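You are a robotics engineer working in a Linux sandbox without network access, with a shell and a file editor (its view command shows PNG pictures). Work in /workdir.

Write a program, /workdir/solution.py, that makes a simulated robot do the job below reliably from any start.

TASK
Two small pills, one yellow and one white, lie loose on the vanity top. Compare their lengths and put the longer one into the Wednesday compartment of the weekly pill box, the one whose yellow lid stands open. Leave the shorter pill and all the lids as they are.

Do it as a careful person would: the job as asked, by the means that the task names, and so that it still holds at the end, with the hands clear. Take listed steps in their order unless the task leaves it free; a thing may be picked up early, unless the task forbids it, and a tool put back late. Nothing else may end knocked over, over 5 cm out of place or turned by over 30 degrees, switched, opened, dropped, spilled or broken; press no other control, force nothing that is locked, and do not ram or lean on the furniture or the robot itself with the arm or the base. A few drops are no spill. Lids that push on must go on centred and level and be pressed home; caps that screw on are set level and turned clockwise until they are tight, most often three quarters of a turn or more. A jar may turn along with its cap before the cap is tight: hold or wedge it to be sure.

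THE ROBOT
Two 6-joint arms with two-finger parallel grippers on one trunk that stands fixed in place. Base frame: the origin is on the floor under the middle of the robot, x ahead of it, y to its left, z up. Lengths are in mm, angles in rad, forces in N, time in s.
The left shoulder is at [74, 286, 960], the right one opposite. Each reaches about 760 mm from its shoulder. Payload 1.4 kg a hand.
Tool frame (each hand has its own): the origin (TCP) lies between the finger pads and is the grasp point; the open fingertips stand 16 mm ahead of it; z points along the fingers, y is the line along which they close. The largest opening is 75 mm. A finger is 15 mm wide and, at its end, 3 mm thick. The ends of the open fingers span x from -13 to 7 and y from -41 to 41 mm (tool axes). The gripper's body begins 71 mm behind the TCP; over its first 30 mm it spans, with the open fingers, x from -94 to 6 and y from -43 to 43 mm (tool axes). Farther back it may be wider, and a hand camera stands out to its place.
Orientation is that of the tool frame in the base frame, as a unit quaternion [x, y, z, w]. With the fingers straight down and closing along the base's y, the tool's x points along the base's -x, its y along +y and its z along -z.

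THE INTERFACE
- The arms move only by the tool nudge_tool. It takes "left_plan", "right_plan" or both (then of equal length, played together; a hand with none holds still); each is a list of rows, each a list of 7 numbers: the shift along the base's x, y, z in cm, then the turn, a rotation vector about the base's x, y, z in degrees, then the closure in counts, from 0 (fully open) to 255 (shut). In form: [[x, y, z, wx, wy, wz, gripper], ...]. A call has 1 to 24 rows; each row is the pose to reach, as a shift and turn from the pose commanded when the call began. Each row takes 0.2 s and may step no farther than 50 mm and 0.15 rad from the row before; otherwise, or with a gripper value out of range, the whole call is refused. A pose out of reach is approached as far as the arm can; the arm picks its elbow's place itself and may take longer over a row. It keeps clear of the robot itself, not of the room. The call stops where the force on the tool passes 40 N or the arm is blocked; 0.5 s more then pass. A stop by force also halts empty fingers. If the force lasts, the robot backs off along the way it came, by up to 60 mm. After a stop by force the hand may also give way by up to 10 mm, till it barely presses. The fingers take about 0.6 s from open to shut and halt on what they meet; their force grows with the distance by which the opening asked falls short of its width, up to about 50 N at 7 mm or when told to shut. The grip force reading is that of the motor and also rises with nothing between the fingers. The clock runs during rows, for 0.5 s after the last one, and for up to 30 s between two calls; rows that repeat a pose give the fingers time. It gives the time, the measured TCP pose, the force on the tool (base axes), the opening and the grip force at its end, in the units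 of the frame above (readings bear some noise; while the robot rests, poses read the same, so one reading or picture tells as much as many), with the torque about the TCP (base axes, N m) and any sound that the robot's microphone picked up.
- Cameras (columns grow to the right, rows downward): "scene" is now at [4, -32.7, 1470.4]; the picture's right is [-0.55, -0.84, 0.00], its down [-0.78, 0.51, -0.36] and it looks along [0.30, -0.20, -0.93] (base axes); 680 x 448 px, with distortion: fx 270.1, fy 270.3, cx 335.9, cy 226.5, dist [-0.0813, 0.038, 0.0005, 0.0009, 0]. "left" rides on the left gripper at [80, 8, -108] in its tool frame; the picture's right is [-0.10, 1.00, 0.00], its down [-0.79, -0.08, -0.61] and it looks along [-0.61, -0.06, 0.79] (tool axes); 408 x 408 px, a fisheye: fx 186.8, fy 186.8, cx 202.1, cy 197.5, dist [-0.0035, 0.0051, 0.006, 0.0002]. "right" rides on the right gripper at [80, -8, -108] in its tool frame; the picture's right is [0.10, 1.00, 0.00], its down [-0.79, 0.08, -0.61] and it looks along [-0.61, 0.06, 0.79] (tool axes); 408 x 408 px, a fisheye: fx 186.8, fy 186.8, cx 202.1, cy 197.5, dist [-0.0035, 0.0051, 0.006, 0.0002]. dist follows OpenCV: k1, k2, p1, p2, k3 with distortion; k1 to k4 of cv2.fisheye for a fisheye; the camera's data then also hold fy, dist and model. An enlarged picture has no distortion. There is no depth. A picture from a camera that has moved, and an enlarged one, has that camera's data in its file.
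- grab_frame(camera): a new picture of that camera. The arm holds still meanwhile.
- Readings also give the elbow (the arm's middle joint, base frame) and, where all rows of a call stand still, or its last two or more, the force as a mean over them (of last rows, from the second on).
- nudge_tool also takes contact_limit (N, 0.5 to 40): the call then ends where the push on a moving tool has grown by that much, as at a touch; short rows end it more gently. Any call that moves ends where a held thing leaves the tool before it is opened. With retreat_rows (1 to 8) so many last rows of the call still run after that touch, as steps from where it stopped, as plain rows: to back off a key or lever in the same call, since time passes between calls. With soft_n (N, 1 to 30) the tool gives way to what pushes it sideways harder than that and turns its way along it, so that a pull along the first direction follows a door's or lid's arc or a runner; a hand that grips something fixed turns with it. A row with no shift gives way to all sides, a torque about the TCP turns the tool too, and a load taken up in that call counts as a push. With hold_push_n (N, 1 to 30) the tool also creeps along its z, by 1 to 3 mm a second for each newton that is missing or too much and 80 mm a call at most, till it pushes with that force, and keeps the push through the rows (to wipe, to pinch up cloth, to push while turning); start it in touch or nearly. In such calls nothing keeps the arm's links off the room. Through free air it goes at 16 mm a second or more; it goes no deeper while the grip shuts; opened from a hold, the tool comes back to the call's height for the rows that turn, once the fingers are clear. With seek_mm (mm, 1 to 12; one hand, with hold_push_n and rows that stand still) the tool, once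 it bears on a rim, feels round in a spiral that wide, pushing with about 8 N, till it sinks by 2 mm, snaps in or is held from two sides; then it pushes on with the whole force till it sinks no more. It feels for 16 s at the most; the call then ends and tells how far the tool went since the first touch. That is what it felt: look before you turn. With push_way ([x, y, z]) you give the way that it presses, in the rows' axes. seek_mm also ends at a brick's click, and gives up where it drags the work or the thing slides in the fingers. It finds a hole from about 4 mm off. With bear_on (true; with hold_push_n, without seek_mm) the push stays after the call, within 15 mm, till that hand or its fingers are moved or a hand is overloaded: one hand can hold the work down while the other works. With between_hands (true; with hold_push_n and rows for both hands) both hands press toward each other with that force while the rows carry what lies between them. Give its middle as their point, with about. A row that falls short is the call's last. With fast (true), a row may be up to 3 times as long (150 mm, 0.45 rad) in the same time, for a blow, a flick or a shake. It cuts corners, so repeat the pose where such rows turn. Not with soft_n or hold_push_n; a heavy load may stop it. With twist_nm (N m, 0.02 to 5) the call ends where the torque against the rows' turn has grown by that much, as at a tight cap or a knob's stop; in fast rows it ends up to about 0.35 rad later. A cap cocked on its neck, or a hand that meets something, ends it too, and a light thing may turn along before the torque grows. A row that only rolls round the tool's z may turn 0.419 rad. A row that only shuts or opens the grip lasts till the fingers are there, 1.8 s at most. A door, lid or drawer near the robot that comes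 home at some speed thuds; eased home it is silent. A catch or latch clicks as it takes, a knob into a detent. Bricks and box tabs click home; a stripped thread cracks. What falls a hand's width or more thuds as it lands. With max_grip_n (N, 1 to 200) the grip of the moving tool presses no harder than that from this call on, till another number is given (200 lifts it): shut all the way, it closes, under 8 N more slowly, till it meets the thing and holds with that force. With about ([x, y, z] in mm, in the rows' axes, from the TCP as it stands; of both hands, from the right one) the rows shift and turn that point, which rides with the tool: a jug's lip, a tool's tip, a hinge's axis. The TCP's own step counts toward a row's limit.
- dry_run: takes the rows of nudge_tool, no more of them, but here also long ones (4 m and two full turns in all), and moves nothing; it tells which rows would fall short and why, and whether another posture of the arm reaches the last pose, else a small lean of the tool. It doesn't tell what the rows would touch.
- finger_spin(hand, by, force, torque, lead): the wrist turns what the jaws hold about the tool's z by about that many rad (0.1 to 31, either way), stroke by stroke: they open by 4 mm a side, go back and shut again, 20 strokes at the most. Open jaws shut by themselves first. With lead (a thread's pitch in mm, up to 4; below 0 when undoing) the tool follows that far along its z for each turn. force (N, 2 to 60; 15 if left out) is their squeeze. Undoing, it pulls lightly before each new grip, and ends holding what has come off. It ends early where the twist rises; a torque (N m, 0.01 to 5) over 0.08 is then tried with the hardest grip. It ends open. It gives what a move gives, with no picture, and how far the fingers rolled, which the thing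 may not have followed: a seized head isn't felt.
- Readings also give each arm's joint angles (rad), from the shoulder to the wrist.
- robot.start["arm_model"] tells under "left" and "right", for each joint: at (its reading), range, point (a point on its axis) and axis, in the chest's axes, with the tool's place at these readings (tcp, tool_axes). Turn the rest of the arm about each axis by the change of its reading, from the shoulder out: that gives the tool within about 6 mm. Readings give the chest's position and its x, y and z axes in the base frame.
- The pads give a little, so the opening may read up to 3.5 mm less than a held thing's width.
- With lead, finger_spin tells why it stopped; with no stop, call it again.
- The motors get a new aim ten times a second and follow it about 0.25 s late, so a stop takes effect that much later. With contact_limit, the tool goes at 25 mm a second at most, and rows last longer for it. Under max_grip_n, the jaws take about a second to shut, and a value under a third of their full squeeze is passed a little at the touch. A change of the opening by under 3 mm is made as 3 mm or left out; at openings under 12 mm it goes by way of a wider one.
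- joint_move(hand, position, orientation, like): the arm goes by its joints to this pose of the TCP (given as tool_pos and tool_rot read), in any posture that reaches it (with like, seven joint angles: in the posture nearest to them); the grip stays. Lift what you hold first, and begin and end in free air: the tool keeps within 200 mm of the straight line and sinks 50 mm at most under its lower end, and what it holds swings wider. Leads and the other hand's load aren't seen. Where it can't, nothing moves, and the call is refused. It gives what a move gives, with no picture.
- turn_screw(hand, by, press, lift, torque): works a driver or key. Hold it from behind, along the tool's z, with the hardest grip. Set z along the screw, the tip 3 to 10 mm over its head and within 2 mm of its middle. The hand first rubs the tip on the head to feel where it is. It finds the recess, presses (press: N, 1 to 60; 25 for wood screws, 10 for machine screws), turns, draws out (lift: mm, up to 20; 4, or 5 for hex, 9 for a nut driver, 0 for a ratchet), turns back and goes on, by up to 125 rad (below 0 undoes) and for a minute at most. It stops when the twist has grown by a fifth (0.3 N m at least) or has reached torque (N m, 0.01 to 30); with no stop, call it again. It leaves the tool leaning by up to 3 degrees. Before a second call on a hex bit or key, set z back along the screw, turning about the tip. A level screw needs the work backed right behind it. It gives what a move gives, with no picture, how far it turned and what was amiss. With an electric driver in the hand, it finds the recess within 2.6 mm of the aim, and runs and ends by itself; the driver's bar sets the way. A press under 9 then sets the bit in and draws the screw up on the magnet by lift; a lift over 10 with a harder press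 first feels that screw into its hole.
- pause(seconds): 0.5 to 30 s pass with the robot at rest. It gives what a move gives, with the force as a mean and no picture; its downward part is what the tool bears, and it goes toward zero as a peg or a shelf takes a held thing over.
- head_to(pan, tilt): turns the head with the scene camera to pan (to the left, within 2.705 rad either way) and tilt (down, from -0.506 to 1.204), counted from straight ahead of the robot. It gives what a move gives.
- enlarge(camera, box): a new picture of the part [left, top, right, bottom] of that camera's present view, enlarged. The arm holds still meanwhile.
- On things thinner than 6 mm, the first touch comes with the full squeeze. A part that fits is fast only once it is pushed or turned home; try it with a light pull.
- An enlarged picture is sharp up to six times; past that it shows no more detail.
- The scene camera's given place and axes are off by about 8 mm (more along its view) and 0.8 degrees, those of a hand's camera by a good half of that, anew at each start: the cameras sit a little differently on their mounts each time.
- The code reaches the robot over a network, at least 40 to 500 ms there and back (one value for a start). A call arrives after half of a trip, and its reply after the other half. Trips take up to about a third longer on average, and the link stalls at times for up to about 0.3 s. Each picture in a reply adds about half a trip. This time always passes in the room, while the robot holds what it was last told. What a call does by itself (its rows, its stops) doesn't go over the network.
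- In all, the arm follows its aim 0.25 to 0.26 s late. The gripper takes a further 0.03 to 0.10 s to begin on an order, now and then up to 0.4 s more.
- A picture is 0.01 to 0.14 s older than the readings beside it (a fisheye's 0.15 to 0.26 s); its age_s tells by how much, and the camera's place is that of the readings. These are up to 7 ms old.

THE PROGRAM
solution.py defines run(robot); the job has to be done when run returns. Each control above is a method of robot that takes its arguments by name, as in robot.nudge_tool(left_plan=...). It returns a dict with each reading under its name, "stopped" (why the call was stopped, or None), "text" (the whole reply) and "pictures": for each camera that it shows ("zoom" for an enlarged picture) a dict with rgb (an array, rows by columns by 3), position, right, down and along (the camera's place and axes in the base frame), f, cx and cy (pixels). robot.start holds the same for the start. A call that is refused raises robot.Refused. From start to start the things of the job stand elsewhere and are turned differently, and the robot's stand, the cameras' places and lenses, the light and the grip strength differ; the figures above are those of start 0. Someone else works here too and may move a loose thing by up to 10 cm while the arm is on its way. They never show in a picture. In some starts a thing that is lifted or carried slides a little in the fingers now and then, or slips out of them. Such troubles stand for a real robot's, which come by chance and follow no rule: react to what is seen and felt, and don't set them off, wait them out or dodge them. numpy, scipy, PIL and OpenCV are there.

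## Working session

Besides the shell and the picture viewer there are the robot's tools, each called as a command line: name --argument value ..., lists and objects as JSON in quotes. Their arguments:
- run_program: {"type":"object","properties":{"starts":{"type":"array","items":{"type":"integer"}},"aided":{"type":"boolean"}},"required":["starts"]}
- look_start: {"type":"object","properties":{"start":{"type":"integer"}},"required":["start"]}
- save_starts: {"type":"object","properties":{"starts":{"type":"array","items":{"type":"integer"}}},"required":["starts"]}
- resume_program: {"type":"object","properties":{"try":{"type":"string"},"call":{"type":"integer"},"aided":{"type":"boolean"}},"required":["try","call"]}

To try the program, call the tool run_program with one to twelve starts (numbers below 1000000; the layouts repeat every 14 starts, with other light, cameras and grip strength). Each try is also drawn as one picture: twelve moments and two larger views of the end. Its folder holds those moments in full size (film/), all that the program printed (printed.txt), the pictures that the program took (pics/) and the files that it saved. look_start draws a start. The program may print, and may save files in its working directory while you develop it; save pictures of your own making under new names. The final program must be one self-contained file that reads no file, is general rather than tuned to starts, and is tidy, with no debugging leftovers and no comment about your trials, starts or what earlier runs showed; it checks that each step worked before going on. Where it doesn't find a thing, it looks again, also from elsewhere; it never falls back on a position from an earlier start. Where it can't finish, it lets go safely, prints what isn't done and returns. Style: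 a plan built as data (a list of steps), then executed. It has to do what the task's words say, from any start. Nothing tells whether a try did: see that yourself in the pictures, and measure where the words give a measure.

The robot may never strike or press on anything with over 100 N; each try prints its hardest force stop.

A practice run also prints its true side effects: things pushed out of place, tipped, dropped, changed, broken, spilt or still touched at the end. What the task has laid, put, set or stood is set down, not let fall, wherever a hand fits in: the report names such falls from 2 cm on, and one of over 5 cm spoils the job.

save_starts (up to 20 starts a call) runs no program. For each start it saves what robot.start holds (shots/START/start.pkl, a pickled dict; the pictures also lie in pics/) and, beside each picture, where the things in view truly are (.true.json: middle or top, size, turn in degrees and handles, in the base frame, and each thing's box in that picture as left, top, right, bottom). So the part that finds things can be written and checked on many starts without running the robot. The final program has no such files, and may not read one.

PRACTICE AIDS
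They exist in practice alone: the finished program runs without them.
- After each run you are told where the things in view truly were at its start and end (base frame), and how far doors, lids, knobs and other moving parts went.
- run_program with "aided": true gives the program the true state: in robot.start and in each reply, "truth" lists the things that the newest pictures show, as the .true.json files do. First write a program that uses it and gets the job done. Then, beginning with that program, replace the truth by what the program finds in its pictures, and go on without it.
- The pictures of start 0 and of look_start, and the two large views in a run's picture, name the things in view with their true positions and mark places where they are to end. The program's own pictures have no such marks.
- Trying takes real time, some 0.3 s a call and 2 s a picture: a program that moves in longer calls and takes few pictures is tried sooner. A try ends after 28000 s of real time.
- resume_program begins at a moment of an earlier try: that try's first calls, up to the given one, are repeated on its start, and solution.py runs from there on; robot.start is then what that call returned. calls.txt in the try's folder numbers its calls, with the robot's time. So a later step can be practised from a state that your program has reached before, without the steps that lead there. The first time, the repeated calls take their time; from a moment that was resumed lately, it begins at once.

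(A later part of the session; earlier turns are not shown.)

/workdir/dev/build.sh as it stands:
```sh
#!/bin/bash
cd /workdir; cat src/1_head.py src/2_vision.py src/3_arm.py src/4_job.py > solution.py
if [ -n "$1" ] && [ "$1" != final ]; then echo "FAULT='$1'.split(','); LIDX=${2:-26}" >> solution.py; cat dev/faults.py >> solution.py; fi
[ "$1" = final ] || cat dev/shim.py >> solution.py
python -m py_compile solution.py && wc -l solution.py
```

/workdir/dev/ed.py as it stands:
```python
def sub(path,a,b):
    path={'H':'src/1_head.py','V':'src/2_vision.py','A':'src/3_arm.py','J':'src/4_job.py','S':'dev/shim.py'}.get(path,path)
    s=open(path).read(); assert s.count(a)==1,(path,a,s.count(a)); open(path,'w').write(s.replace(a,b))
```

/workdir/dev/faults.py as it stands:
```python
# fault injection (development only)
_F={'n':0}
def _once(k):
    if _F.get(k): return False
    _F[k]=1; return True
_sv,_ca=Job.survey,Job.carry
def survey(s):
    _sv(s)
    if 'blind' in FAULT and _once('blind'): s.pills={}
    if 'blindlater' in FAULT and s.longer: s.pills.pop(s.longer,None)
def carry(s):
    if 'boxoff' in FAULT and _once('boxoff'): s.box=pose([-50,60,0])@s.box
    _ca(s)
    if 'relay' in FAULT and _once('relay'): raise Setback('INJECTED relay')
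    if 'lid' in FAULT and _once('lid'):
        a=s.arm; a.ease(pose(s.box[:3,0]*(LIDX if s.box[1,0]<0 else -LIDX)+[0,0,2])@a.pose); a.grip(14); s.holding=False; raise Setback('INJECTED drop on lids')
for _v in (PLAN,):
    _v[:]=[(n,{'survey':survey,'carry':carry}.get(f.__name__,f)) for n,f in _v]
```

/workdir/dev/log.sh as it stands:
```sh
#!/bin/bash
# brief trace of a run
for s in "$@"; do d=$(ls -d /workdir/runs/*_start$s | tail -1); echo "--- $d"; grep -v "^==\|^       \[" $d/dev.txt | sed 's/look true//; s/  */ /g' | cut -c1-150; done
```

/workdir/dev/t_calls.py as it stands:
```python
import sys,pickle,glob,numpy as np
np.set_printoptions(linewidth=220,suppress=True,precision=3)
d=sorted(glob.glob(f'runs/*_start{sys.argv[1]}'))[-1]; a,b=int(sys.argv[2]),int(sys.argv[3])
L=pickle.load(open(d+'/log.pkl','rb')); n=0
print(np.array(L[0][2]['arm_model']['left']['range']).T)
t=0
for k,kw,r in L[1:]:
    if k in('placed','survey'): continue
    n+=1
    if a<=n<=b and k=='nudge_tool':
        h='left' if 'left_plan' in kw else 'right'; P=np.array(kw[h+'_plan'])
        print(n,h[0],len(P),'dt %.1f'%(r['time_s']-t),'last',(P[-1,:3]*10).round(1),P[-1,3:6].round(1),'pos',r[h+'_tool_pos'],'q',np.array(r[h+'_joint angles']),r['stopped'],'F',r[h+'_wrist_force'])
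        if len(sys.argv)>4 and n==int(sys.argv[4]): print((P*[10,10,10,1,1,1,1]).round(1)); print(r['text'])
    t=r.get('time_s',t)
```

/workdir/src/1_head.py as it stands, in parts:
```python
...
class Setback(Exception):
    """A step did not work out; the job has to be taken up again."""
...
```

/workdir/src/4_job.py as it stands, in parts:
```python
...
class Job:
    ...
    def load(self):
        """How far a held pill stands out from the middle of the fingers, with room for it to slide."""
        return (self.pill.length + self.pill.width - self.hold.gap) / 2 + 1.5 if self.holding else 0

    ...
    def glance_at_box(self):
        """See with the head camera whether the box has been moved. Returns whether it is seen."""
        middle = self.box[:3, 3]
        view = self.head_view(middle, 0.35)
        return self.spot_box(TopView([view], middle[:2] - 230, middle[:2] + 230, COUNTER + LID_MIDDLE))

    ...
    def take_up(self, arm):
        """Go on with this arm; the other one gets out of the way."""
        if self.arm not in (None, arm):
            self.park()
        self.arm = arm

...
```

```bash
cd /workdir && for s in 421113 91 77 63 105 976661; do dev/log.sh $s | awk '/---/{print} /grip 0.0/{p=1} p' | cut -c1-130; done
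```

```text
--- /workdir/runs/031_start421113
 #34 grip 0.0 -> 6.3 9.2
 #38 [532.6 115.2 823.4] miss [-4.7 0.4 0.1] 0.7 vs [137.5 27.3 -82.4] gap 6.3
 #41 [583.7 -36.6 852.4] miss [-6. -0.1 -3.8] 0.4 vs [-15.1 -1.6 -33.9] gap 6.3
 #43 [587.5 -35.2 834.3] miss [-1.3 1.3 -2.3] 1.1 vs [ -6.3 -2.1 -17.6] gap 6.3 box [592.2 -36. ] 114.0
 #47 [590.9 -38.5 843.7] miss [-0.1 0.6 -0.5] 0.5 vs [-14.7 1.2 -23. ] gap 6.3 box [592.3 -36.2] 114.0
 #50 [589.2 -39. 831.1] miss [-0.4 -0.2 -0.2] 0.4 vs [ -7.9 -1.4 -12.6] gap 6.3 box [592.3 -36.1] 114.0
 left hold [593.2 -36. 817. ] [114. 30. -16.] in box [ 0. 30. -16.] gap 6.3 open 10.3 score -4.5
 #52 [594.4 -39.4 820.6] miss [ 0.4 -3.7 2.7] 0.7 vs [-4.9 0.1 -1.3] gap 6.3 box [593.3 -37.4] 114.1
 #54 [594.6 -38. 820.7] miss [-0.2 0.1 -0.2] 0.2 vs [-4. 0.9 -1.8] gap 6.3 box [593. -37.] 114.1
 #56 [592.8 -36. 811.1] miss [ 0.2 0.9 -0.1] 0.6 vs [ 3.1 -1.7 4.7] gap 6.3 box [591.6 -35.7] 114.2
 #57 grip 10.3 -> 10.6 0.1
 #64 [542.6 -25.6 899.5] miss [0.3 0.2 0.7] 0.5 vs [ 185.8 -173.7 -99.5] gap 10.6 box [589.5 -33.4] 113.9
--- /workdir/runs/031_start91
 #42 grip 0.0 -> 6.5 8.5
 #46 [577.5 130.4 819.8] miss [-5.2 3.6 -1.5] 1.6 vs [138.4 49.1 -72.5] gap 6.5
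 #49 [606.8 -28. 855.2] miss [-6.8 2.5 -2.9] 0.5 vs [-14.7 -0.9 -37.3] gap 6.5
 #51 [610.5 -29. 835. ] miss [-4.2 1.6 -3.7] 1.2 vs [ -6.7 -3.1 -18.5] gap 6.5 box [615.2 -30.8] 114.1
 #53 [616.2 -37.1 841.8] miss [ 3.6 -4.3 3.7] 0.3 vs [-18.8 0.3 -17.7] gap 6.5 box [615.6 -31.2] 114.1
 #55 [611.3 -31.4 834.6] miss [-0.9 1. -3.2] 0.1 vs [ -7.2 -2.2 -17.4] gap 6.5 box [615.2 -30.9] 114.0
 #62 [612.5 -29.5 825.5] miss [0.8 1.2 2.1] 0.8 vs [-2. -0.4 -9.2] gap 6.5 box [615.4 -30.9] 114.2
 #64 [616.9 -32.8 834.4] miss [ 0.1 -1.8 1.2] 1.2 vs [-10.5 -0.3 -14.6] gap 6.5 box [615.2 -30.9] 114.1
 #66 [612.2 -31.7 831.8] miss [-0.2 0.4 -0.2] 0.1 vs [ -6.8 -0.2 -13.8] gap 6.5 box [615.3 -30.9] 114.1
 left hold [616.2 -30.7 817. ] [114.1 30. -16. ] in box [ 0. 30. -16.] gap 6.5 open 10.5 score -4.4
 #68 [617.8 -32.5 822.8] miss [ 0.5 -0.4 0.4] 0.8 vs [-4.9 1.8 -3.5] gap 6.5 box [615.8 -31.5] 114.2
 #70 [616.6 -27.7 814.8] miss [-0.1 4.2 -2.4] 0.8 vs [3.4 1.4 1. ] gap 6.5 box [615.4 -31. ] 114.5
 #72 [615.4 -32.2 815.4] miss [-0.5 -0.9 -0.2] 0.4 vs [-0.1 -1.8 1.4] gap 6.5 box [615.8 -32. ] 114.4
 #73 grip 10.5 -> 10.5 0.1
 #80 [567.1 -25.3 902.6] miss [ 0.2 -3.5 2.6] 1.0 vs [ 235. -176.8 -135.8] gap 10.5 box [614.2 -30.6] 114.4
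--- /workdir/runs/031_start77
 #38 grip 0.0 -> 6.1 36.5
 #42 [549.7 102. 821.9] miss [-3.6 1.4 -0.3] 1.0 vs [134.8 29. -78.5] gap 6.1
 #45 [600.5 -47.1 856.6] miss [-4.8 0. -1.7] 0.9 vs [-18.2 0.3 -36.5] gap 6.1
 #47 [603.1 -44.2 843.1] miss [-2.8 3.4 -2.3] 0.3 vs [-10.1 0.7 -25.1] gap 5.9 box [607.2 -45.9] 114.4
 #49 [606.8 -54.2 837.9] miss [ 1.7 -5.6 1.9] 1.2 vs [-17.5 -2.8 -14.5] gap 5.9 box [607.7 -46.4] 114.5
 #51 [604.1 -47.8 838.8] miss [-1.5 0.6 -2.5] 0.4 vs [-10.5 -1.2 -20.2] gap 5.9 box [607.3 -46. ] 114.4
 #58 [605.9 -44.8 834.3] miss [ 0.7 4.7 -1. ] 0.4 vs [ -7. 2.7 -15.8] gap 5.9 box [607.2 -45.8] 114.5
 #63 [605.4 -46.1 830.2] miss [ 0.8 1.3 -0. ] 0.5 vs [ -6. 0.7 -12.1] gap 5.9 box [607.4 -45.9] 114.5
 left hold [608.3 -45.7 817. ] [114.5 30. -16. ] in box [ -0. 30. -16.] gap 5.9 open 9.9 score -4.2
 #65 [608.6 -52.6 821.1] miss [ 0.3 -6.1 3.9] 1.3 vs [-7.6 -2.4 -1. ] gap 5.9 box [608.3 -46.9] 114.7
 SETBACK the fingertips have missed the well
 #66 grip 0.0 -> 5.9 35.5
 #74 [436.5 5.2 823.6] miss [5.9 5.7 2. ] 0.4 vs [ 98.4 -112.3 -99.3] gap 5.9 box [607.1 -46.2] 114.6
 #76 grip 13.9 -> 14.0 0.1
 box [610.3 -44.4] 114.8 ['w [498.6 -8.7 803. ] h84 8.4x7.5', 'y [431.8 3.9 803. ] h58 15.5x8.1'] head [-0.9 0.1 1.1]
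 right hold [432.4 5. 800.8] [-121.6 8. 0. ] in box [123.6 8. 0. ] gap 8.1 open 16.1 score 15.0
 tips [ 1.3 -0.7 2. ]
 #102 grip 16.1 -> 16.9 0.1
 #103 [441.9 -11.7 878.5] miss [ 10. -15.5 -3.5] 3.2 vs [ -1.7 -16.8 -78.2] gap 16.9 box [610.4 -44.2] 114.8
 #107 [432.7 4.1 886.2] miss [ 0.3 -0.3 0.6] 0.3 vs [-11. -0.8 -84.7] gap 16.9 box [610.1 -43.9] 114.7
 #110 [431.5 3.8 829.3] miss [-0.3 -0.4 -0.5] 0.3 vs [ -2.3 0.2 -28.4] gap 16.9 box [607.2 -44.6] 113.5
 #113 [433.5 5.1 814.6] miss [ 0.8 -0.6 0.2] 0.4 vs [ -2.3 -1. -13.6] gap 16.9 box -
 right hold [432.6 5.2 800.8] [-120.5 8. 0. ] in box [125.9 8. 0. ] gap 8.1 open 16.1 score 15.0
 #115 [432.9 6.3 801.5] miss [-0.6 0.1 0.2] 0.4 vs [-1.2 0.3 -0.5] gap 16.9 box -
 #116 grip 0.0 -> 6.5 8.8
 #124 [605.5 -49.2 840.7] miss [-1.6 -4.7 1.7] 0.6 vs [ -8.6 -3.5 -22.4] gap 6.5 box [610.1 -44.2] 114.7
 #126 [609.4 -44.5 835. ] miss [-0.4 0.4 -0.5] 0.4 vs [ -8.1 0. -16.1] gap 6.5 box [610.1 -44.3] 114.7
 #129 [610.7 -44.2 833.9] miss [ 0.1 -0.1 0.7] 0.6 vs [ -8.6 -0.2 -14.5] gap 6.5 box [609.9 -44.3] 114.6
 right hold [610.2 -44.1 817. ] [-155.4 30. 0. ] in box [90. 30. 0.] gap 6.5 open 10.5 score -1.5
 #131 [611. -45.3 819.1] miss [ 0.6 -0.8 -0.2] 0.3 vs [-1.2 -1.4 -1.7] gap 6.5 box [609.9 -44.3] 115.0
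 #132 grip 10.5 -> 10.4 0.0
 #139 [590.6 -90.3 906.4] miss [-1.6 -0.1 1.4] 1.3 vs [ -12.7 -184.7 -104.8] gap 10.4 box [611.7 -45.7] 114.9
--- /workdir/runs/031_start63
 #39 grip 0.0 -> 6.4 9.1
 #43 [546.2 125.7 821.8] miss [-3.4 0.8 -0.2] 1.0 vs [139.8 26.5 -82.1] gap 6.4
 #46 [601.3 -26.6 855.6] miss [-4.6 0.2 -2.2] 0.9 vs [-16.9 -0.6 -36.4] gap 6.4
 #48 [605.5 -22.7 835. ] miss [-1.6 6.1 -4.9] 1.1 vs [ -5. -0.1 -18.7] gap 6.4 box [609.7 -26. ] 114.7
 #51 [609.6 -36.2 847.9] miss [ 1. -7.3 5. ] 0.7 vs [-24.8 -1.3 -21.6] gap 6.4 box [609.7 -26.2] 114.8
 #54 [607. -26.6 838.9] miss [-1.2 1.8 -1.7] 0.3 vs [-10. -0. -20.3] gap 6.4 box [609.5 -25.7] 114.7
 #56 [608. -30. 835.5] miss [ 0.3 -2.2 1.5] 0.5 vs [-11.8 0.1 -15.1] gap 6.4 box [609.5 -25.7] 114.7
 #63 [609. -26.5 836.9] miss [ 0.2 3.8 -2.2] 0.1 vs [-10.1 3.1 -17. ] gap 6.4 box [609.5 -25.8] 114.6
 #68 [610.6 -30.8 835.1] miss [ 0.7 -3.7 2.1] 0.2 vs [-14. -0.4 -12.9] gap 6.4 box [609.9 -26.2] 114.8
 #74 [608.5 -26.7 831.6] miss [-1. 1.1 -0.7] 0.1 vs [ -6.9 -0.7 -13.5] gap 6.4 box [608.8 -24.8] 114.7
 left hold [611.6 -23.8 817. ] [114.7 30. -16. ] in box [ 0. 30. -16.] gap 6.4 open 10.4 score -3.9
 #76 [611. -24.1 812.3] miss [ 0.5 -0.7 0.4] 0.2 vs [ 2.3 -1.8 3.7] gap 6.4 box [609.7 -25.9] 114.8
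 #78 [611.6 -26.1 815.7] miss [ 0. -0.3 0. ] 0.4 vs [-1.1 -1.5 1.8] gap 6.4 box [608.9 -25.7] 114.7
 #79 grip 10.4 -> 10.4 0.1
 #86 [560.9 -17. 901.8] miss [ 0.7 -0.7 0.8] 1.1 vs [ 184.6 -175.8 -101.8] gap 10.4 box [607.4 -23.2] 114.6
--- /workdir/runs/031_start105
 #36 grip 0.0 -> 6.5 9.6
 #40 [539.2 110.8 821.2] miss [-2.6 2.9 -1.7] 0.5 vs [139.1 29.5 -80.1] gap 6.5
 #43 [594.9 -32.9 848.1] miss [-1.2 9.5 -7.8] 0.8 vs [ -7.5 3.8 -31.8] gap 6.5
 #48 [596.8 -42.3 835.4] miss [-1.2 -1.2 -0.3] 1.2 vs [ -9.2 -2.7 -17.3] gap 6.5 box [600.6 -40.3] 115.2
 #51 [601.2 -49.9 837.9] miss [ 0.7 -9.1 5.2] 1.1 vs [-18.8 -2.8 -13.6] gap 6.5 box [600.9 -40.9] 115.3
 #54 [598.9 -37.1 830.2] miss [ 0.1 6.1 -2.5] 0.5 vs [ -2.7 2.7 -13.5] gap 6.5 box [600.2 -39.8] 115.2
 #57 [599.8 -45.6 835. ] miss [ 0.3 -5.1 2.8] 0.5 vs [-14. -2.1 -13.2] gap 6.5 box [600.5 -40.1] 115.4
 #61 [598.1 -40.8 832.6] miss [-1.2 1.3 -0.6] 0.3 vs [ -7.2 0.6 -14.2] gap 6.5 box [600.1 -39.6] 115.2
 #65 [600.5 -43.1 834.4] miss [ 0.8 -2.2 0.8] 0.1 vs [-12.2 -0.4 -13.3] gap 6.5 box [600.6 -40.2] 115.4
 #67 [597.5 -38.7 830.1] miss [-0.8 2.9 -1.6] 0.3 vs [ -4. 0.5 -13.2] gap 6.5 box [600.1 -39.5] 115.3
 #69 [598.6 -39.4 831.8] miss [ 0.3 1.1 -0.1] 0.1 vs [ -6.6 1.5 -13.4] gap 6.5 box [600. -39.5] 115.2
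 left hold [602.9 -38.8 817. ] [115.2 35. -16. ] in box [ 0. 35. -16.] gap 6.5 open 10.5 score -5.9
 #71 [602.9 -41.6 815.7] miss [ 0.8 -2.9 1.4] 0.4 vs [-1.3 -1.9 2.1] gap 6.5 box [601.2 -40.7] 115.4
 #73 [603.4 -39.2 814.4] miss [ 0.1 -0.4 0.4] 0.2 vs [ 1. -0.4 2.4] gap 6.5 box [599.9 -39.5] 115.5
 #74 grip 10.5 -> 10.4 0.1
 #80 [549.3 -28.8 901.6] miss [-1.5 0.5 0.1] 0.5 vs [ 182. -170.6 -101.6] gap 10.4 box [598.2 -38. ] 115.4
--- /workdir/runs/031_start976661
 #36 grip 0.0 -> 6.2 9.4
 #40 [544.2 110.6 820.3] miss [-4.4 0.7 -0.4] 1.4 vs [138.9 23.6 -80.6] gap 6.5
 #43 [598. -40.1 857.1] miss [-6.6 -0.3 -2. ] 0.6 vs [-17.7 -1.6 -38. ] gap 6.5
 #46 [602. -36.9 833.7] miss [-2.3 5.1 -6.6] 1.3 vs [ -4.8 -2.3 -17.8] gap 6.5 box [605.9 -40.3] 114.1
 #49 [601.8 -43.5 842.5] miss [ 1. -0.2 2.8] 0.3 vs [-13.6 0.1 -22.4] gap 6.5 box [606. -40.4] 114.1
 #56 [602.9 -47.1 832.5] miss [-1.1 -6.3 3.1] 0.7 vs [-11.7 -3.2 -12.5] gap 6.8 box [606.1 -40.5] 114.1
 #59 [605.1 -42.5 832.5] miss [ 0.3 -0.7 -0.4] 0.4 vs [ -8.7 -0.9 -13.6] gap 6.8 box [606. -40.4] 114.1
 left hold [607. -40.2 817. ] [114.1 30. -16. ] in box [ 0. 30. -16.] gap 6.8 open 10.8 score -4.6
 #61 [607.7 -39.4 815.8] miss [0.7 1.1 0.6] 0.4 vs [1. 0.8 1.1] gap 6.8 box [606.9 -41.3] 114.2
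 #62 grip 10.8 -> 10.8 0.1
 #69 [557.1 -33.1 898.9] miss [-0.1 -1. -0. ] 0.9 vs [ 189.3 -175.4 -98.9] gap 10.8 box [605.5 -39.7] 114.0
```

```bash
cd /workdir && python3 dev/t_calls.py 91 44 80 | cut -c1-190
```

```text
[[-2.583 -1.536  0.     0.035 -1.536  0.035 -2.059]
 [ 3.019  2.059  0.     3.054  1.536  3.107  2.059]]
45 l 16 dt 5.1 last [  26.  -156.1    0.6] [  2.5 -13.8 -60.6] pos [556.7, 128.2, 835.8] q [0.304 0.977 0.    0.958 0.887 1.566 0.337] None F [-0.5, 0.5, -0.8]
47 l 3 dt 2.1 last [ 5.  -1.9 35.6] [-0.7 -1.  -1.1] pos [564.4, 125.2, 868.6] q [0.305 0.976 0.    0.833 0.984 1.559 0.314] None F [-3.5, 0.3, -1.1]
48 l 18 dt 4.4 last [  20.8 -152.6   -2.8] [  7.5 -21.9 -55.5] pos [585.7, -27.3, 871.3] q [ 0.56   1.19   0.     0.485  0.864  1.473 -0.44 ] None F [-5.1, 2.9, -0.9]
50 l 17 dt 5.0 last [ 9.2 -0.9 -9.2] [-0.2 -0.4  0.3] pos [593.5, -29.9, 854.8] q [ 0.557  1.319  0.     0.291  0.927  1.47  -0.449] None F [-1.2, 0.9, -0.3]
52 l 23 dt 6.5 last [ 2.7 -2.4  4. ] [-5.  -2.6  0.6] pos [594.6, -32.4, 858.2] q [ 0.546  1.103  0.     0.742  0.609  1.426 -0.419] None F [2.9, -1.9, 0.3]
54 l 19 dt 5.7 last [-3.   2.7 -4. ] [4.6 1.9 0.4] pos [591.3, -29.1, 853.9] q [ 0.56   1.211  0.     0.515  0.801  1.482 -0.435] None F [-6.9, 4.3, -0.7]
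56 l 14 dt 5.0 last [ 0.4 -0.4 -4.8] [-0.1 -0.1 -0.1] pos [591.5, -30.2, 847.6] q [ 0.56   1.216  0.     0.532  0.78   1.478 -0.435] None F [-5.2, 3.1, -1.0]
57 l 13 dt 3.4 last [ 0.5 -0.   1. ] [ 0. -0.  0.] pos [592.2, -28.8, 846.8] q [ 0.559  1.216  0.     0.532  0.778  1.477 -0.436] None F [1.1, -0.6, -0.2]
58 l 13 dt 3.5 last [ 0.2 -0.5  1. ] [-0.  0. -0.] pos [592.0, -28.8, 841.7] q [ 0.559  1.234  0.     0.515  0.787  1.478 -0.436] None F [6.8, -4.3, -1.0]
59 l 13 dt 3.3 last [ 0.3 -0.5  1. ] [-0.  0. -0.] pos [594.0, -32.3, 853.2] q [ 0.562  1.262  0.     0.421  0.841  1.478 -0.435] None F [0.7, -1.1, -0.5]
60 l 13 dt 3.4 last [-0.3  0.6 -0.6] [ 0. -0.  0.] pos [591.8, -29.4, 844.3] q [ 0.559  1.234  0.     0.504  0.798  1.478 -0.435] None F [-2.1, 1.7, -1.7]
61 l 13 dt 3.4 last [ 0.4 -0.3  1. ] [-0.  0. -0.] pos [591.7, -28.3, 842.7] q [ 0.559  1.243  0.     0.49   0.808  1.478 -0.436] None F [6.2, -3.9, -0.5]
63 l 15 dt 4.9 last [ 1.8  1.2 -5.5] [-0.4 -0.7 -0.1] pos [595.9, -29.7, 850.4] q [ 0.555  1.208  0.     0.545  0.757  1.473 -0.442] None F [-5.7, 2.5, -0.1]
65 l 14 dt 4.8 last [-3.7 -0.  -1.2] [0.7 0.9 0.2] pos [591.6, -29.2, 848.1] q [ 0.56   1.213  0.     0.536  0.78   1.478 -0.435] None F [5.6, -3.3, 0.8]
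67 l 16 dt 5.1 last [  3.4   1.6 -14.8] [-0.   0.  -0.1] pos [596.8, -29.6, 838.7] q [ 0.555  1.234  0.     0.536  0.747  1.477 -0.44 ] None F [-8.0, 4.6, 0.0]
69 l 15 dt 4.6 last [ 0.1 -0.3 -0.4] [0.5 0.6 0.2] pos [595.9, -29.1, 833.1] q [ 0.557  1.286  0.     0.443  0.808  1.48  -0.436] None F [4.5, -3.5, -0.8]
71 l 14 dt 4.3 last [-0.4 -3.6  2.4] [-0.3 -0.6 -0.2] pos [595.0, -32.6, 833.9] q [ 0.562  1.279  0.     0.457  0.794  1.484 -0.435] None F [-3.4, 1.4, -0.7]
73 l 4 dt 2.6 last [0. 0. 0.] [0. 0. 0.] pos [594.8, -31.8, 832.1] q [ 0.56   1.279  0.     0.463  0.792  1.482 -0.435] None F [3.9, -2.0, -0.2]
74 l 18 dt 4.3 last [-3.8 -3.  22.2] [-0.2 -0.3  0.2] pos [590.2, -35.0, 852.1] q [ 0.571  1.269  0.     0.403  0.859  1.489 -0.424] None F [2.5, -3.8, -0.3]
75 l 6 dt 2.1 last [-11.7  -6.8  52.9] [-1.1 -1.6 -0. ] pos [579.8, -38.7, 903.7] q [ 0.585  1.161  0.     0.428  0.911  1.491 -0.412] None F [7.5, -4.9, -1.1]
76 l 1 dt 1.1 last [-3.8  0.9 10. ] [-0.  0. -0.] pos [575.0, -39.5, 909.3] q [ 0.59   1.14   0.     0.443  0.92   1.494 -0.408] None F [0.7, 0.7, -1.6]
77 l 24 dt 5.6 last [-28.   16.9  -2.9] [ 43.8 -17.8 -61.8] pos [547.9, -23.3, 908.5] q [ 0.689  0.916  0.     0.894  0.904  1.677 -1.649] None F [0.5, 0.9, -1.6]
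78 l 2 dt 1.2 last [-2.2  1.5  0.1] [ 3.6 -0.8 -5.5] pos [545.9, -21.2, 908.9] q [ 0.693  0.894  0.     0.937  0.899  1.689 -1.759] None F [6.5, -4.3, -0.4]
79 l 13 dt 3.4 last [0. 0. 0.] [0. 0. 0.] pos [546.1, -22.0, 915.5] q [ 0.695  0.878  0.     0.949  0.888  1.698 -1.768] None F [-0.3, -0.2, -0.5]
```

```bash
cd /workdir && cat > dev/t_still.py <<'EOF'
import sys,pickle,glob,numpy as np
from scipy.spatial.transform import Rotation as R
np.set_printoptions(linewidth=220,suppress=True,precision=1)
for s in sys.argv[1:]:
    d=sorted(glob.glob(f'runs/*_start{s}'))[-1]; print(d)
    L=pickle.load(open(d+'/log.pkl','rb')); n=0; last=None; first=True
    for k,kw,r in L[1:]:
        if k in('placed','survey'): continue
        n+=1
        if k=='nudge_tool': last=r
        if k=='enlarge' and kw['camera']!='scene':
            h=kw['camera']; z=r['pictures']['zoom']
            if first: print([x for x in r if x!='text'],[x for x in z]); first=False
            Rm=R.from_quat(last[h+'_tool_rot']).as_matrix(); cam=np.array(last[h+'_tool_pos'])+Rm@[80,8 if h=='left' else -8,-108]
            print(n,h[0],'cam then-now',np.array(z['position'])-cam,'dt %.2f'%(r.get('time_s',0)-last['time_s']),'age',z.get('age_s'),'elbow %.2f'%last[h+'_joint angles'][3], np.array(last[h+'_joint angles']).round(2).tolist())
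EOF
python3 dev/t_still.py 105 77
```

```text
runs/031_start105
['stopped', '2.35 times; it has an f, cx and cy of its own', 'pictures'] ['position', 'right', 'down', 'along', 'f', 'cx', 'cy', 'age_s', 'rgb']
18 l cam then-now [ 0.8 -1.1 -0.2] dt -35.90 age 0.206 elbow 1.50 [0.26, 0.47, 0.0, 1.5, 1.17, 1.57, 0.26]
20 l cam then-now [ 0.9 -1.1 -0.2] dt -37.80 age 0.201 elbow 1.50 [0.26, 0.47, 0.0, 1.5, 1.17, 1.57, 0.26]
22 l cam then-now [ 0.9 -1.1 -0.2] dt -41.90 age 0.204 elbow 1.50 [0.26, 0.47, 0.0, 1.5, 1.17, 1.57, 0.26]
26 l cam then-now [ 1.3 -0.2 -0.6] dt -52.30 age 0.208 elbow 1.00 [0.1, 0.82, 0.0, 1.0, 1.33, 1.57, 1.08]
30 l cam then-now [ 1.2  0.1 -0.6] dt -60.70 age 0.196 elbow 1.21 [0.05, 0.82, 0.0, 1.21, 1.11, 1.51, 1.15]
33 l cam then-now [ 1.4  0.2 -0.5] dt -69.50 age 0.193 elbow 1.26 [0.05, 0.83, 0.0, 1.26, 1.04, 1.51, 1.15]
35 l cam then-now [ 1.7  0.2 -0.2] dt -74.80 age 0.188 elbow 1.27 [0.05, 0.86, 0.0, 1.27, 1.01, 1.5, 1.13]
40 l cam then-now [ 1.  -1.5 -0.1] dt -86.80 age 0.208 elbow 0.98 [0.3, 0.96, 0.0, 0.98, 0.94, 1.5, 0.5]
43 l cam then-now [-0.3 -1.2 -0.2] dt -93.80 age 0.204 elbow 0.35 [0.56, 1.26, 0.0, 0.35, 0.94, 1.49, -0.44]
48 l cam then-now [-0.5 -1.4 -0.1] dt -107.50 age 0.215 elbow 0.35 [0.57, 1.29, 0.0, 0.35, 0.9, 1.49, -0.45]
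51 l cam then-now [-0.3 -1.1 -0.2] dt -117.20 age 0.205 elbow 0.77 [0.56, 1.1, 0.0, 0.77, 0.59, 1.45, -0.42]
54 l cam then-now [-0.4 -1.2 -0.2] dt -125.90 age 0.188 elbow 0.43 [0.56, 1.26, 0.0, 0.43, 0.86, 1.49, -0.44]
57 l cam then-now [-0.7 -1.5 -0. ] dt -134.70 age 0.205 elbow 0.79 [0.55, 1.09, 0.0, 0.78, 0.59, 1.44, -0.43]
61 l cam then-now [-0.6 -1.8 -0. ] dt -146.30 age 0.183 elbow 0.48 [0.56, 1.23, 0.0, 0.48, 0.82, 1.49, -0.43]
65 l cam then-now [-0.4 -1.  -0.2] dt -158.20 age 0.203 elbow 0.79 [0.55, 1.09, 0.0, 0.79, 0.59, 1.44, -0.42]
67 l cam then-now [-0.6 -1.6 -0.4] dt -163.60 age 0.212 elbow 0.47 [0.56, 1.24, 0.0, 0.47, 0.83, 1.49, -0.44]
69 l cam then-now [-0.6 -1.5 -0.3] dt -167.70 age 0.196 elbow 0.46 [0.56, 1.24, 0.0, 0.46, 0.83, 1.49, -0.44]
71 l cam then-now [-0.5 -1.2 -0.1] dt -173.50 age 0.213 elbow 0.81 [0.54, 1.12, 0.0, 0.81, 0.55, 1.44, -0.43]
73 l cam then-now [-0.5 -1.4 -0.2] dt -177.10 age 0.198 elbow 0.85 [0.54, 1.1, 0.0, 0.85, 0.52, 1.44, -0.42]
80 l cam then-now [-0.9  0.2 -0.9] dt -194.30 age 0.187 elbow 1.00 [0.69, 0.85, 0.0, 1.0, 0.88, 1.69, -1.79]
runs/031_start77
['stopped', '2.35 times; it has an f, cx and cy of its own', 'pictures'] ['position', 'right', 'down', 'along', 'f', 'cx', 'cy', 'age_s', 'rgb']
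18 l cam then-now [ 0.7 -1.  -0.5] dt -36.10 age 0.18 elbow 1.50 [0.26, 0.47, 0.0, 1.5, 1.17, 1.57, 0.26]
20 l cam then-now [ 0.7 -1.1 -0.3] dt -38.10 age 0.177 elbow 1.50 [0.26, 0.47, 0.0, 1.5, 1.18, 1.57, 0.26]
22 l cam then-now [ 0.9 -1.  -0.2] dt -42.30 age 0.196 elbow 1.50 [0.26, 0.47, 0.0, 1.5, 1.18, 1.57, 0.26]
26 l cam then-now [ 1.7 -0.1 -0.3] dt -53.10 age 0.186 elbow 0.89 [0.11, 0.87, 0.0, 0.89, 1.38, 1.57, 1.09]
30 l cam then-now [ 1.4 -0.3 -0.6] dt -61.00 age 0.179 elbow 1.07 [0.05, 0.78, 0.0, 1.07, 1.28, 1.51, 1.15]
33 l cam then-now [ 1.5  0.1 -0.3] dt -68.40 age 0.189 elbow 1.25 [0.06, 0.79, 0.0, 1.25, 1.08, 1.52, 1.14]
35 l cam then-now [ 1.3  0.1 -0.4] dt -73.90 age 0.19 elbow 1.26 [0.05, 0.82, 0.0, 1.26, 1.04, 1.52, 1.15]
37 l cam then-now [ 1.3  0.3 -0.3] dt -79.20 age 0.19 elbow 1.30 [0.05, 0.84, 0.0, 1.3, 0.98, 1.51, 1.13]
42 l cam then-now [ 1.1 -1.2 -0.2] dt -91.00 age 0.176 elbow 1.01 [0.31, 0.94, 0.0, 1.01, 0.91, 1.52, 0.49]
45 l cam then-now [-0.7 -1.7  0.3] dt -97.60 age 0.171 elbow 0.53 [0.56, 1.16, 0.0, 0.53, 0.83, 1.48, -0.44]
47 l cam then-now [-0.7 -1.4 -0.1] dt -102.40 age 0.165 elbow 0.29 [0.56, 1.3, 0.0, 0.29, 0.95, 1.46, -0.45]
49 l cam then-now [-0.7 -1.1 -0.3] dt -108.30 age 0.187 elbow 0.70 [0.55, 1.13, 0.0, 0.7, 0.65, 1.41, -0.43]
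51 l cam then-now [-0.7 -1.6  0.2] dt -113.40 age 0.183 elbow 0.53 [0.56, 1.19, 0.0, 0.53, 0.8, 1.46, -0.44]
58 l cam then-now [-0.7 -1.5  0.2] dt -134.40 age 0.194 elbow 0.39 [0.56, 1.27, 0.0, 0.39, 0.87, 1.46, -0.44]
63 l cam then-now [-0.8 -1.4 -0.1] dt -148.50 age 0.173 elbow 0.41 [0.56, 1.27, 0.0, 0.41, 0.86, 1.47, -0.44]
65 l cam then-now [-0.4 -1.1  0.1] dt -153.40 age 0.181 elbow 0.55 [0.56, 1.23, 0.0, 0.55, 0.74, 1.46, -0.45]
74 l cam then-now [ 1.4  0.  -0.6] dt -175.90 age 0.171 elbow 1.25 [0.54, 0.81, 0.0, 1.25, 1.07, 1.51, 1.62]
95 r cam then-now [-0.3  0.7 -0.6] dt -223.60 age 0.259 elbow 1.20 [0.33, 0.66, 0.0, 1.2, 1.28, 1.57, 0.33]
97 r cam then-now [ 0.1  0.6 -0. ] dt -225.60 age 0.256 elbow 1.20 [0.33, 0.66, 0.0, 1.2, 1.28, 1.57, 0.33]
99 r cam then-now [-0.1  0.6 -0.2] dt -229.50 age 0.228 elbow 1.20 [0.33, 0.66, 0.0, 1.2, 1.28, 1.57, 0.33]
103 r cam then-now [-0.6  0.2 -0.1] dt -240.40 age 0.251 elbow 0.66 [0.7, 1.0, 0.0, 0.66, 1.36, 1.53, -0.32]
107 r cam then-now [-0.3  0.1 -0.7] dt -247.50 age 0.244 elbow 0.76 [0.75, 0.92, 0.0, 0.76, 1.28, 1.56, -0.32]
110 r cam then-now [-0.6 -0.2 -0.3] dt -254.40 age 0.253 elbow 0.98 [0.75, 0.93, 0.0, 0.98, 1.06, 1.56, -0.32]
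113 r cam then-now [-0.7  0.2 -0.4] dt -262.80 age 0.257 elbow 1.03 [0.75, 0.94, 0.0, 1.03, 1.0, 1.56, -0.32]
115 r cam then-now [-0.2  0.1 -0.7] dt -267.90 age 0.243 elbow 1.05 [0.75, 0.95, 0.0, 1.05, 0.96, 1.56, -0.3]
124 r cam then-now [ 0.1  0.4 -0.7] dt -288.60 age 0.259 elbow 0.74 [0.48, 1.07, 0.0, 0.74, 0.78, 1.64, 0.05]
126 r cam then-now [-0.2  0.4 -0.7] dt -293.00 age 0.259 elbow 0.68 [0.48, 1.11, 0.0, 0.68, 0.79, 1.62, 0.04]
129 r cam then-now [ 0.3  0.4 -0.7] dt -300.90 age 0.235 elbow 0.73 [0.48, 1.09, 0.0, 0.73, 0.75, 1.62, 0.04]
131 r cam then-now [ 0.1  0.  -0.8] dt -305.90 age 0.24 elbow 0.76 [0.48, 1.1, 0.0, 0.76, 0.71, 1.62, 0.04]
139 r cam then-now [ 0.5  0.7 -0.5] dt -326.50 age 0.24 elbow 0.65 [0.24, 1.03, 0.0, 0.65, 1.15, 1.26, 1.37]
```

```bash
cd /workdir && python3 - <<'EOF'
import sys; sys.path.insert(0,'dev')
from ed import sub
sub('J','''        """The hand that does best at both the pill and the well; failing that, one that can pass the pill over."""
''','''        """The hand that does best at both the pill and the well, and whether it had better pass the pill over."""
''')
sub('J','''        scores = [pinch.score + (release.score if release else -100) if pinch else -np.inf
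                  for pinch, release in zip(pinches, releases)]
        self.take_up(self.arms[np.argmax(scores)])
        self.hold = pinches[np.argmax(scores)]
''','''        at_pill = np.array([pinch.score if pinch else -np.inf for pinch in pinches])
        at_well = np.array([release.score if release else -100 for release in releases])
        best = np.argmax(at_pill + at_well)
        self.take_up(self.arms[best])
        self.hold, self.awkward = pinches[best], at_well[best] < min(FAIR_RELEASE, at_well.max() - 1)
''')
sub('J','''        arm, self.release = self.arm, None
        self.glance_at_box()
''','''        arm, self.release = self.arm, None
        if self.awkward and not self.passed_over:
            self.passed_over = True
            raise Setback(f"that is a stretch for the {arm.name} hand, which passes the pill to the other")
        self.glance_at_box()
''')
sub('J',"        self.holding = self.in_well = False\n","        self.holding = self.awkward = self.passed_over = self.in_well = False\n")
sub('J',"ROUNDS = 8\n","FAIR_RELEASE = -2.5  # with a lower score, a hand has to stretch or squeeze into the well\nROUNDS = 8\n")
EOF
awk 'length>120{print FILENAME": "FNR": "length}' src/*.py; dev/build.sh
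```

```text
1238 solution.py
```

run_program --starts '[421113,976661,63,77,91,105]'

```text
start 421113: the program ran to its end; ended at 302 s after 114 calls; force stops 0; side effects: none; picture: runs/032_start421113/film.png
truly, at the start (base frame, mm): Wednesday well top [600.0, -31.0, 802.0], turned 115.0 degrees; Wednesday lid middle [570.0, -45.0, 842.0], turned to 120.0 degrees (shut 0.0, open 125.0); Sunday lid middle [557.0, 64.0, 824.0], turned to -0.0 degrees (shut 0.0, open 125.0); Saturday lid middle [568.0, 40.0, 824.0], turned to -0.0 degrees (shut 0.0, open 125.0); Friday lid middle [579.0, 16.0, 824.0], turned to -0.0 degrees (shut 0.0, open 125.0); Thursday lid middle [590.0, -7.0, 824.0], turned to -0.0 degrees (shut 0.0, open 125.0); pill box middle [589.0, -8.0, 811.0], turned 115.0 degrees; Tuesday lid middle [612.0, -54.0, 824.0], turned to -0.0 degrees (shut 0.0, open 125.0); Monday lid middle [623.0, -78.0, 824.0], turned to -0.0 degrees (shut 0.0, open 125.0)
truly, at the end (base frame, mm): fish oil capsule middle [598.0, -29.0, 807.0], turned 18.0 degrees; Wednesday well top [600.0, -30.0, 802.0], turned 115.0 degrees
truly, parts that move: Wednesday lid turns from 0 (shut) to 125 (open) degrees: 120 at the start, 120 to 120 on the way, 120 at the end; Sunday lid turns from 0 (shut) to 125 (open) degrees: -0 at the start, -0 to -0 on the way, -0 at the end; Saturday lid turns from 0 (shut) to 125 (open) degrees: -0 at the start, -0 to -0 on the way, -0 at the end; Friday lid turns from 0 (shut) to 125 (open) degrees: -0 at the start, -0 to -0 on the way, -0 at the end; Thursday lid turns from 0 (shut) to 125 (open) degrees: -0 at the start, -0 to -0 on the way, -0 at the end; Tuesday lid turns from 0 (shut) to 125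 (open) degrees: -0 at the start, -0 to -0 on the way, -0 at the end; Monday lid turns from 0 (shut) to 125 (open) degrees: -0 at the start, -0 to -0 on the way, -0 at the end; grooming drawer slides from 0 (shut) to 380 (open) mm: 0 at the start, 0 to 0 on the way, 0 at the end
the white pill is 8 mm long, the yellow pill is 16 mm long
could not carry it to the Wednesday well: that is a stretch for the left hand, which passes the pill to the other
done: the yellow pill is in the Wednesday well

start 976661: the program ran to its end; ended at 294 s after 130 calls; force stops 0; side effects: none; picture: runs/032_start976661/film.png
truly, at the start (base frame, mm): Wednesday well top [600.0, -31.0, 802.0], turned 115.0 degrees; Wednesday lid middle [570.0, -45.0, 842.0], turned to 120.0 degrees (shut 0.0, open 125.0); Sunday lid middle [557.0, 64.0, 824.0], turned to -0.0 degrees (shut 0.0, open 125.0); Saturday lid middle [568.0, 40.0, 824.0], turned to -0.0 degrees (shut 0.0, open 125.0); Friday lid middle [579.0, 17.0, 824.0], turned to -0.0 degrees (shut 0.0, open 125.0); Thursday lid middle [590.0, -7.0, 824.0], turned to -0.0 degrees (shut 0.0, open 125.0); pill box middle [589.0, -7.0, 811.0], turned 115.0 degrees; Tuesday lid middle [612.0, -54.0, 824.0], turned to -0.0 degrees (shut 0.0, open 125.0); Monday lid middle [623.0, -78.0, 824.0], turned to -0.0 degrees (shut 0.0, open 125.0)
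truly, at the end (base frame, mm): fish oil capsule middle [594.0, -33.0, 807.0], turned 24.0 degrees; Wednesday well top [600.0, -31.0, 802.0], turned 115.0 degrees
truly, parts that move: Wednesday lid turns from 0 (shut) to 125 (open) degrees: 120 at the start, 120 to 120 on the way, 120 at the end; Sunday lid turns from 0 (shut) to 125 (open) degrees: -0 at the start, -0 to -0 on the way, -0 at the end; Saturday lid turns from 0 (shut) to 125 (open) degrees: -0 at the start, -0 to -0 on the way, -0 at the end; Friday lid turns from 0 (shut) to 125 (open) degrees: -0 at the start, -0 to -0 on the way, -0 at the end; Thursday lid turns from 0 (shut) to 125 (open) degrees: -0 at the start, -0 to -0 on the way, -0 at the end; Tuesday lid turns from 0 (shut) to 125 (open) degrees: -0 at the start, -0 to -0 on the way, -0 at the end; Monday lid turns from 0 (shut) to 125 (open) degrees: -0 at the start, -0 to -0 on the way, -0 at the end; grooming drawer slides from 0 (shut) to 380 (open) mm: 0 at the start, 0 to 0 on the way, 0 at the end
the white pill is 8 mm long, the yellow pill is 16 mm long
could not carry it to the Wednesday well: that is a stretch for the left hand, which passes the pill to the other
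could not put it in: the right arm stopped short (stopped in row 6 (right hand): the held thing left the tool; the commanded pose is now the measured one)
done: the yellow pill is in the Wednesday well

start 63: the program ran to its end; ended at 304 s after 110 calls; force stops 0; side effects: none; picture: runs/032_start63/film.png
truly, at the start (base frame, mm): Wednesday well top [600.0, -31.0, 802.0], turned 115.0 degrees; Wednesday lid middle [570.0, -45.0, 842.0], turned to 120.0 degrees (shut 0.0, open 125.0); Sunday lid middle [557.0, 64.0, 824.0], turned to -0.0 degrees (shut 0.0, open 125.0); Saturday lid middle [568.0, 40.0, 824.0], turned to -0.0 degrees (shut 0.0, open 125.0); Friday lid middle [579.0, 16.0, 824.0], turned to -0.0 degrees (shut 0.0, open 125.0); Thursday lid middle [590.0, -7.0, 824.0], turned to -0.0 degrees (shut 0.0, open 125.0); pill box middle [589.0, -8.0, 811.0], turned 115.0 degrees; Tuesday lid middle [612.0, -54.0, 824.0], turned to -0.0 degrees (shut 0.0, open 125.0); Monday lid middle [623.0, -78.0, 824.0], turned to -0.0 degrees (shut 0.0, open 125.0)
truly, at the end (base frame, mm): fish oil capsule middle [609.0, -27.0, 811.0], turned 25.0 degrees; Wednesday well top [600.0, -31.0, 802.0], turned 115.0 degrees
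truly, parts that move: Wednesday lid turns from 0 (shut) to 125 (open) degrees: 120 at the start, 120 to 120 on the way, 120 at the end; Sunday lid turns from 0 (shut) to 125 (open) degrees: -0 at the start, -0 to -0 on the way, -0 at the end; Saturday lid turns from 0 (shut) to 125 (open) degrees: -0 at the start, -0 to -0 on the way, -0 at the end; Friday lid turns from 0 (shut) to 125 (open) degrees: -0 at the start, -0 to -0 on the way, -0 at the end; Thursday lid turns from 0 (shut) to 125 (open) degrees: -0 at the start, -0 to -0 on the way, -0 at the end; Tuesday lid turns from 0 (shut) to 125 (open) degrees: -0 at the start, -0 to -0 on the way, -0 at the end; Monday lid turns from 0 (shut) to 125 (open) degrees: -0 at the start, -0 to -0 on the way, -0 at the end; grooming drawer slides from 0 (shut) to 380 (open) mm: 0 at the start, 0 to 0 on the way, 0 at the end
the white pill is 8 mm long, the yellow pill is 16 mm long
could not carry it to the Wednesday well: that is a stretch for the left hand, which passes the pill to the other
done: the yellow pill is in the Wednesday well

start 77: the program ran to its end; ended at 271 s after 116 calls; force stops 0; side effects: none; picture: runs/032_start77/film.png
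truly, at the start (base frame, mm): Wednesday well top [600.0, -31.0, 802.0], turned 115.0 degrees; Wednesday lid middle [570.0, -45.0, 842.0], turned to 120.0 degrees (shut 0.0, open 125.0); Sunday lid middle [557.0, 64.0, 824.0], turned to -0.0 degrees (shut 0.0, open 125.0); Saturday lid middle [568.0, 40.0, 824.0], turned to -0.0 degrees (shut 0.0, open 125.0); Friday lid middle [579.0, 17.0, 824.0], turned to -0.0 degrees (shut 0.0, open 125.0); Thursday lid middle [590.0, -7.0, 824.0], turned to -0.0 degrees (shut 0.0, open 125.0); pill box middle [589.0, -7.0, 811.0], turned 115.0 degrees; Tuesday lid middle [612.0, -54.0, 824.0], turned to -0.0 degrees (shut 0.0, open 125.0); Monday lid middle [623.0, -78.0, 824.0], turned to -0.0 degrees (shut 0.0, open 125.0)
truly, at the end (base frame, mm): fish oil capsule middle [600.0, -33.0, 807.0], turned 29.0 degrees; Wednesday well top [600.0, -32.0, 802.0], turned 115.0 degrees
truly, parts that move: Wednesday lid turns from 0 (shut) to 125 (open) degrees: 120 at the start, 120 to 120 on the way, 120 at the end; Sunday lid turns from 0 (shut) to 125 (open) degrees: -0 at the start, -0 to -0 on the way, -0 at the end; Saturday lid turns from 0 (shut) to 125 (open) degrees: -0 at the start, -0 to -0 on the way, -0 at the end; Friday lid turns from 0 (shut) to 125 (open) degrees: -0 at the start, -0 to -0 on the way, -0 at the end; Thursday lid turns from 0 (shut) to 125 (open) degrees: -0 at the start, -0 to -0 on the way, -0 at the end; Tuesday lid turns from 0 (shut) to 125 (open) degrees: -0 at the start, -0 to -0 on the way, -0 at the end; Monday lid turns from 0 (shut) to 125 (open) degrees: -0 at the start, -0 to -0 on the way, -0 at the end; grooming drawer slides from 0 (shut) to 380 (open) mm: 0 at the start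, 0 to 0 on the way, 0 at the end
the white pill is 8 mm long, the yellow pill is 16 mm long
could not carry it to the Wednesday well: that is a stretch for the left hand, which passes the pill to the other
done: the yellow pill is in the Wednesday well

start 91: the program ran to its end; ended at 311 s after 125 calls; force stops 0; side effects: none; picture: runs/032_start91/film.png
truly, at the start (base frame, mm): Wednesday well top [600.0, -31.0, 802.0], turned 115.0 degrees; Wednesday lid middle [570.0, -45.0, 842.0], turned to 120.0 degrees (shut 0.0, open 125.0); Sunday lid middle [557.0, 64.0, 824.0], turned to -0.0 degrees (shut 0.0, open 125.0); Saturday lid middle [568.0, 40.0, 824.0], turned to -0.0 degrees (shut 0.0, open 125.0); Friday lid middle [579.0, 17.0, 824.0], turned to -0.0 degrees (shut 0.0, open 125.0); Thursday lid middle [590.0, -7.0, 824.0], turned to -0.0 degrees (shut 0.0, open 125.0); pill box middle [589.0, -7.0, 811.0], turned 115.0 degrees; Tuesday lid middle [612.0, -54.0, 824.0], turned to -0.0 degrees (shut 0.0, open 125.0); Monday lid middle [623.0, -78.0, 824.0], turned to -0.0 degrees (shut 0.0, open 125.0)
truly, at the end (base frame, mm): fish oil capsule middle [608.0, -29.0, 807.0], turned 28.0 degrees; Wednesday well top [600.0, -31.0, 802.0], turned 115.0 degrees
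truly, parts that move: Wednesday lid turns from 0 (shut) to 125 (open) degrees: 120 at the start, 120 to 120 on the way, 120 at the end; Sunday lid turns from 0 (shut) to 125 (open) degrees: -0 at the start, -0 to -0 on the way, -0 at the end; Saturday lid turns from 0 (shut) to 125 (open) degrees: -0 at the start, -0 to -0 on the way, -0 at the end; Friday lid turns from 0 (shut) to 125 (open) degrees: -0 at the start, -0 to -0 on the way, -0 at the end; Thursday lid turns from 0 (shut) to 125 (open) degrees: -0 at the start, -0 to -0 on the way, -0 at the end; Tuesday lid turns from 0 (shut) to 125 (open) degrees: -0 at the start, -0 to -0 on the way, -0 at the end; Monday lid turns from 0 (shut) to 125 (open) degrees: -0 at the start, -0 to -0 on the way, -0 at the end; grooming drawer slides from 0 (shut) to 380 (open) mm: 0 at the start, 0 to 0 on the way, 0 at the end
the white pill is 8 mm long, the yellow pill is 16 mm long
could not carry it to the Wednesday well: that is a stretch for the left hand, which passes the pill to the other
done: the yellow pill is in the Wednesday well

start 105: the program ran to its end; ended at 256 s after 111 calls; force stops 0; side effects: none; picture: runs/032_start105/film.png
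truly, at the start (base frame, mm): Wednesday well top [600.0, -31.0, 802.0], turned 115.0 degrees; Wednesday lid middle [570.0, -45.0, 842.0], turned to 120.0 degrees (shut 0.0, open 125.0); Sunday lid middle [557.0, 64.0, 824.0], turned to -0.0 degrees (shut 0.0, open 125.0); Saturday lid middle [568.0, 40.0, 824.0], turned to -0.0 degrees (shut 0.0, open 125.0); Friday lid middle [579.0, 16.0, 824.0], turned to -0.0 degrees (shut 0.0, open 125.0); Thursday lid middle [590.0, -7.0, 824.0], turned to -0.0 degrees (shut 0.0, open 125.0); pill box middle [589.0, -8.0, 811.0], turned 115.0 degrees; Tuesday lid middle [612.0, -54.0, 824.0], turned to -0.0 degrees (shut 0.0, open 125.0); Monday lid middle [623.0, -78.0, 824.0], turned to -0.0 degrees (shut 0.0, open 125.0)
truly, at the end (base frame, mm): fish oil capsule middle [598.0, -34.0, 807.0], turned 25.0 degrees; Wednesday well top [600.0, -32.0, 802.0], turned 115.0 degrees
truly, parts that move: Wednesday lid turns from 0 (shut) to 125 (open) degrees: 120 at the start, 120 to 120 on the way, 120 at the end; Sunday lid turns from 0 (shut) to 125 (open) degrees: -0 at the start, -0 to -0 on the way, -0 at the end; Saturday lid turns from 0 (shut) to 125 (open) degrees: -0 at the start, -0 to -0 on the way, -0 at the end; Friday lid turns from 0 (shut) to 125 (open) degrees: -0 at the start, -0 to -0 on the way, -0 at the end; Thursday lid turns from 0 (shut) to 125 (open) degrees: -0 at the start, -0 to -0 on the way, -0 at the end; Tuesday lid turns from 0 (shut) to 125 (open) degrees: -0 at the start, -0 to -0 on the way, -0 at the end; Monday lid turns from 0 (shut) to 125 (open) degrees: -0 at the start, -0 to -0 on the way, -0 at the end; grooming drawer slides from 0 (shut) to 380 (open) mm: 0 at the start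, 0 to 0 on the way, 0 at the end
the white pill is 9 mm long, the yellow pill is 16 mm long
could not carry it to the Wednesday well: that is a stretch for the left hand, which passes the pill to the other
done: the yellow pill is in the Wednesday well
```

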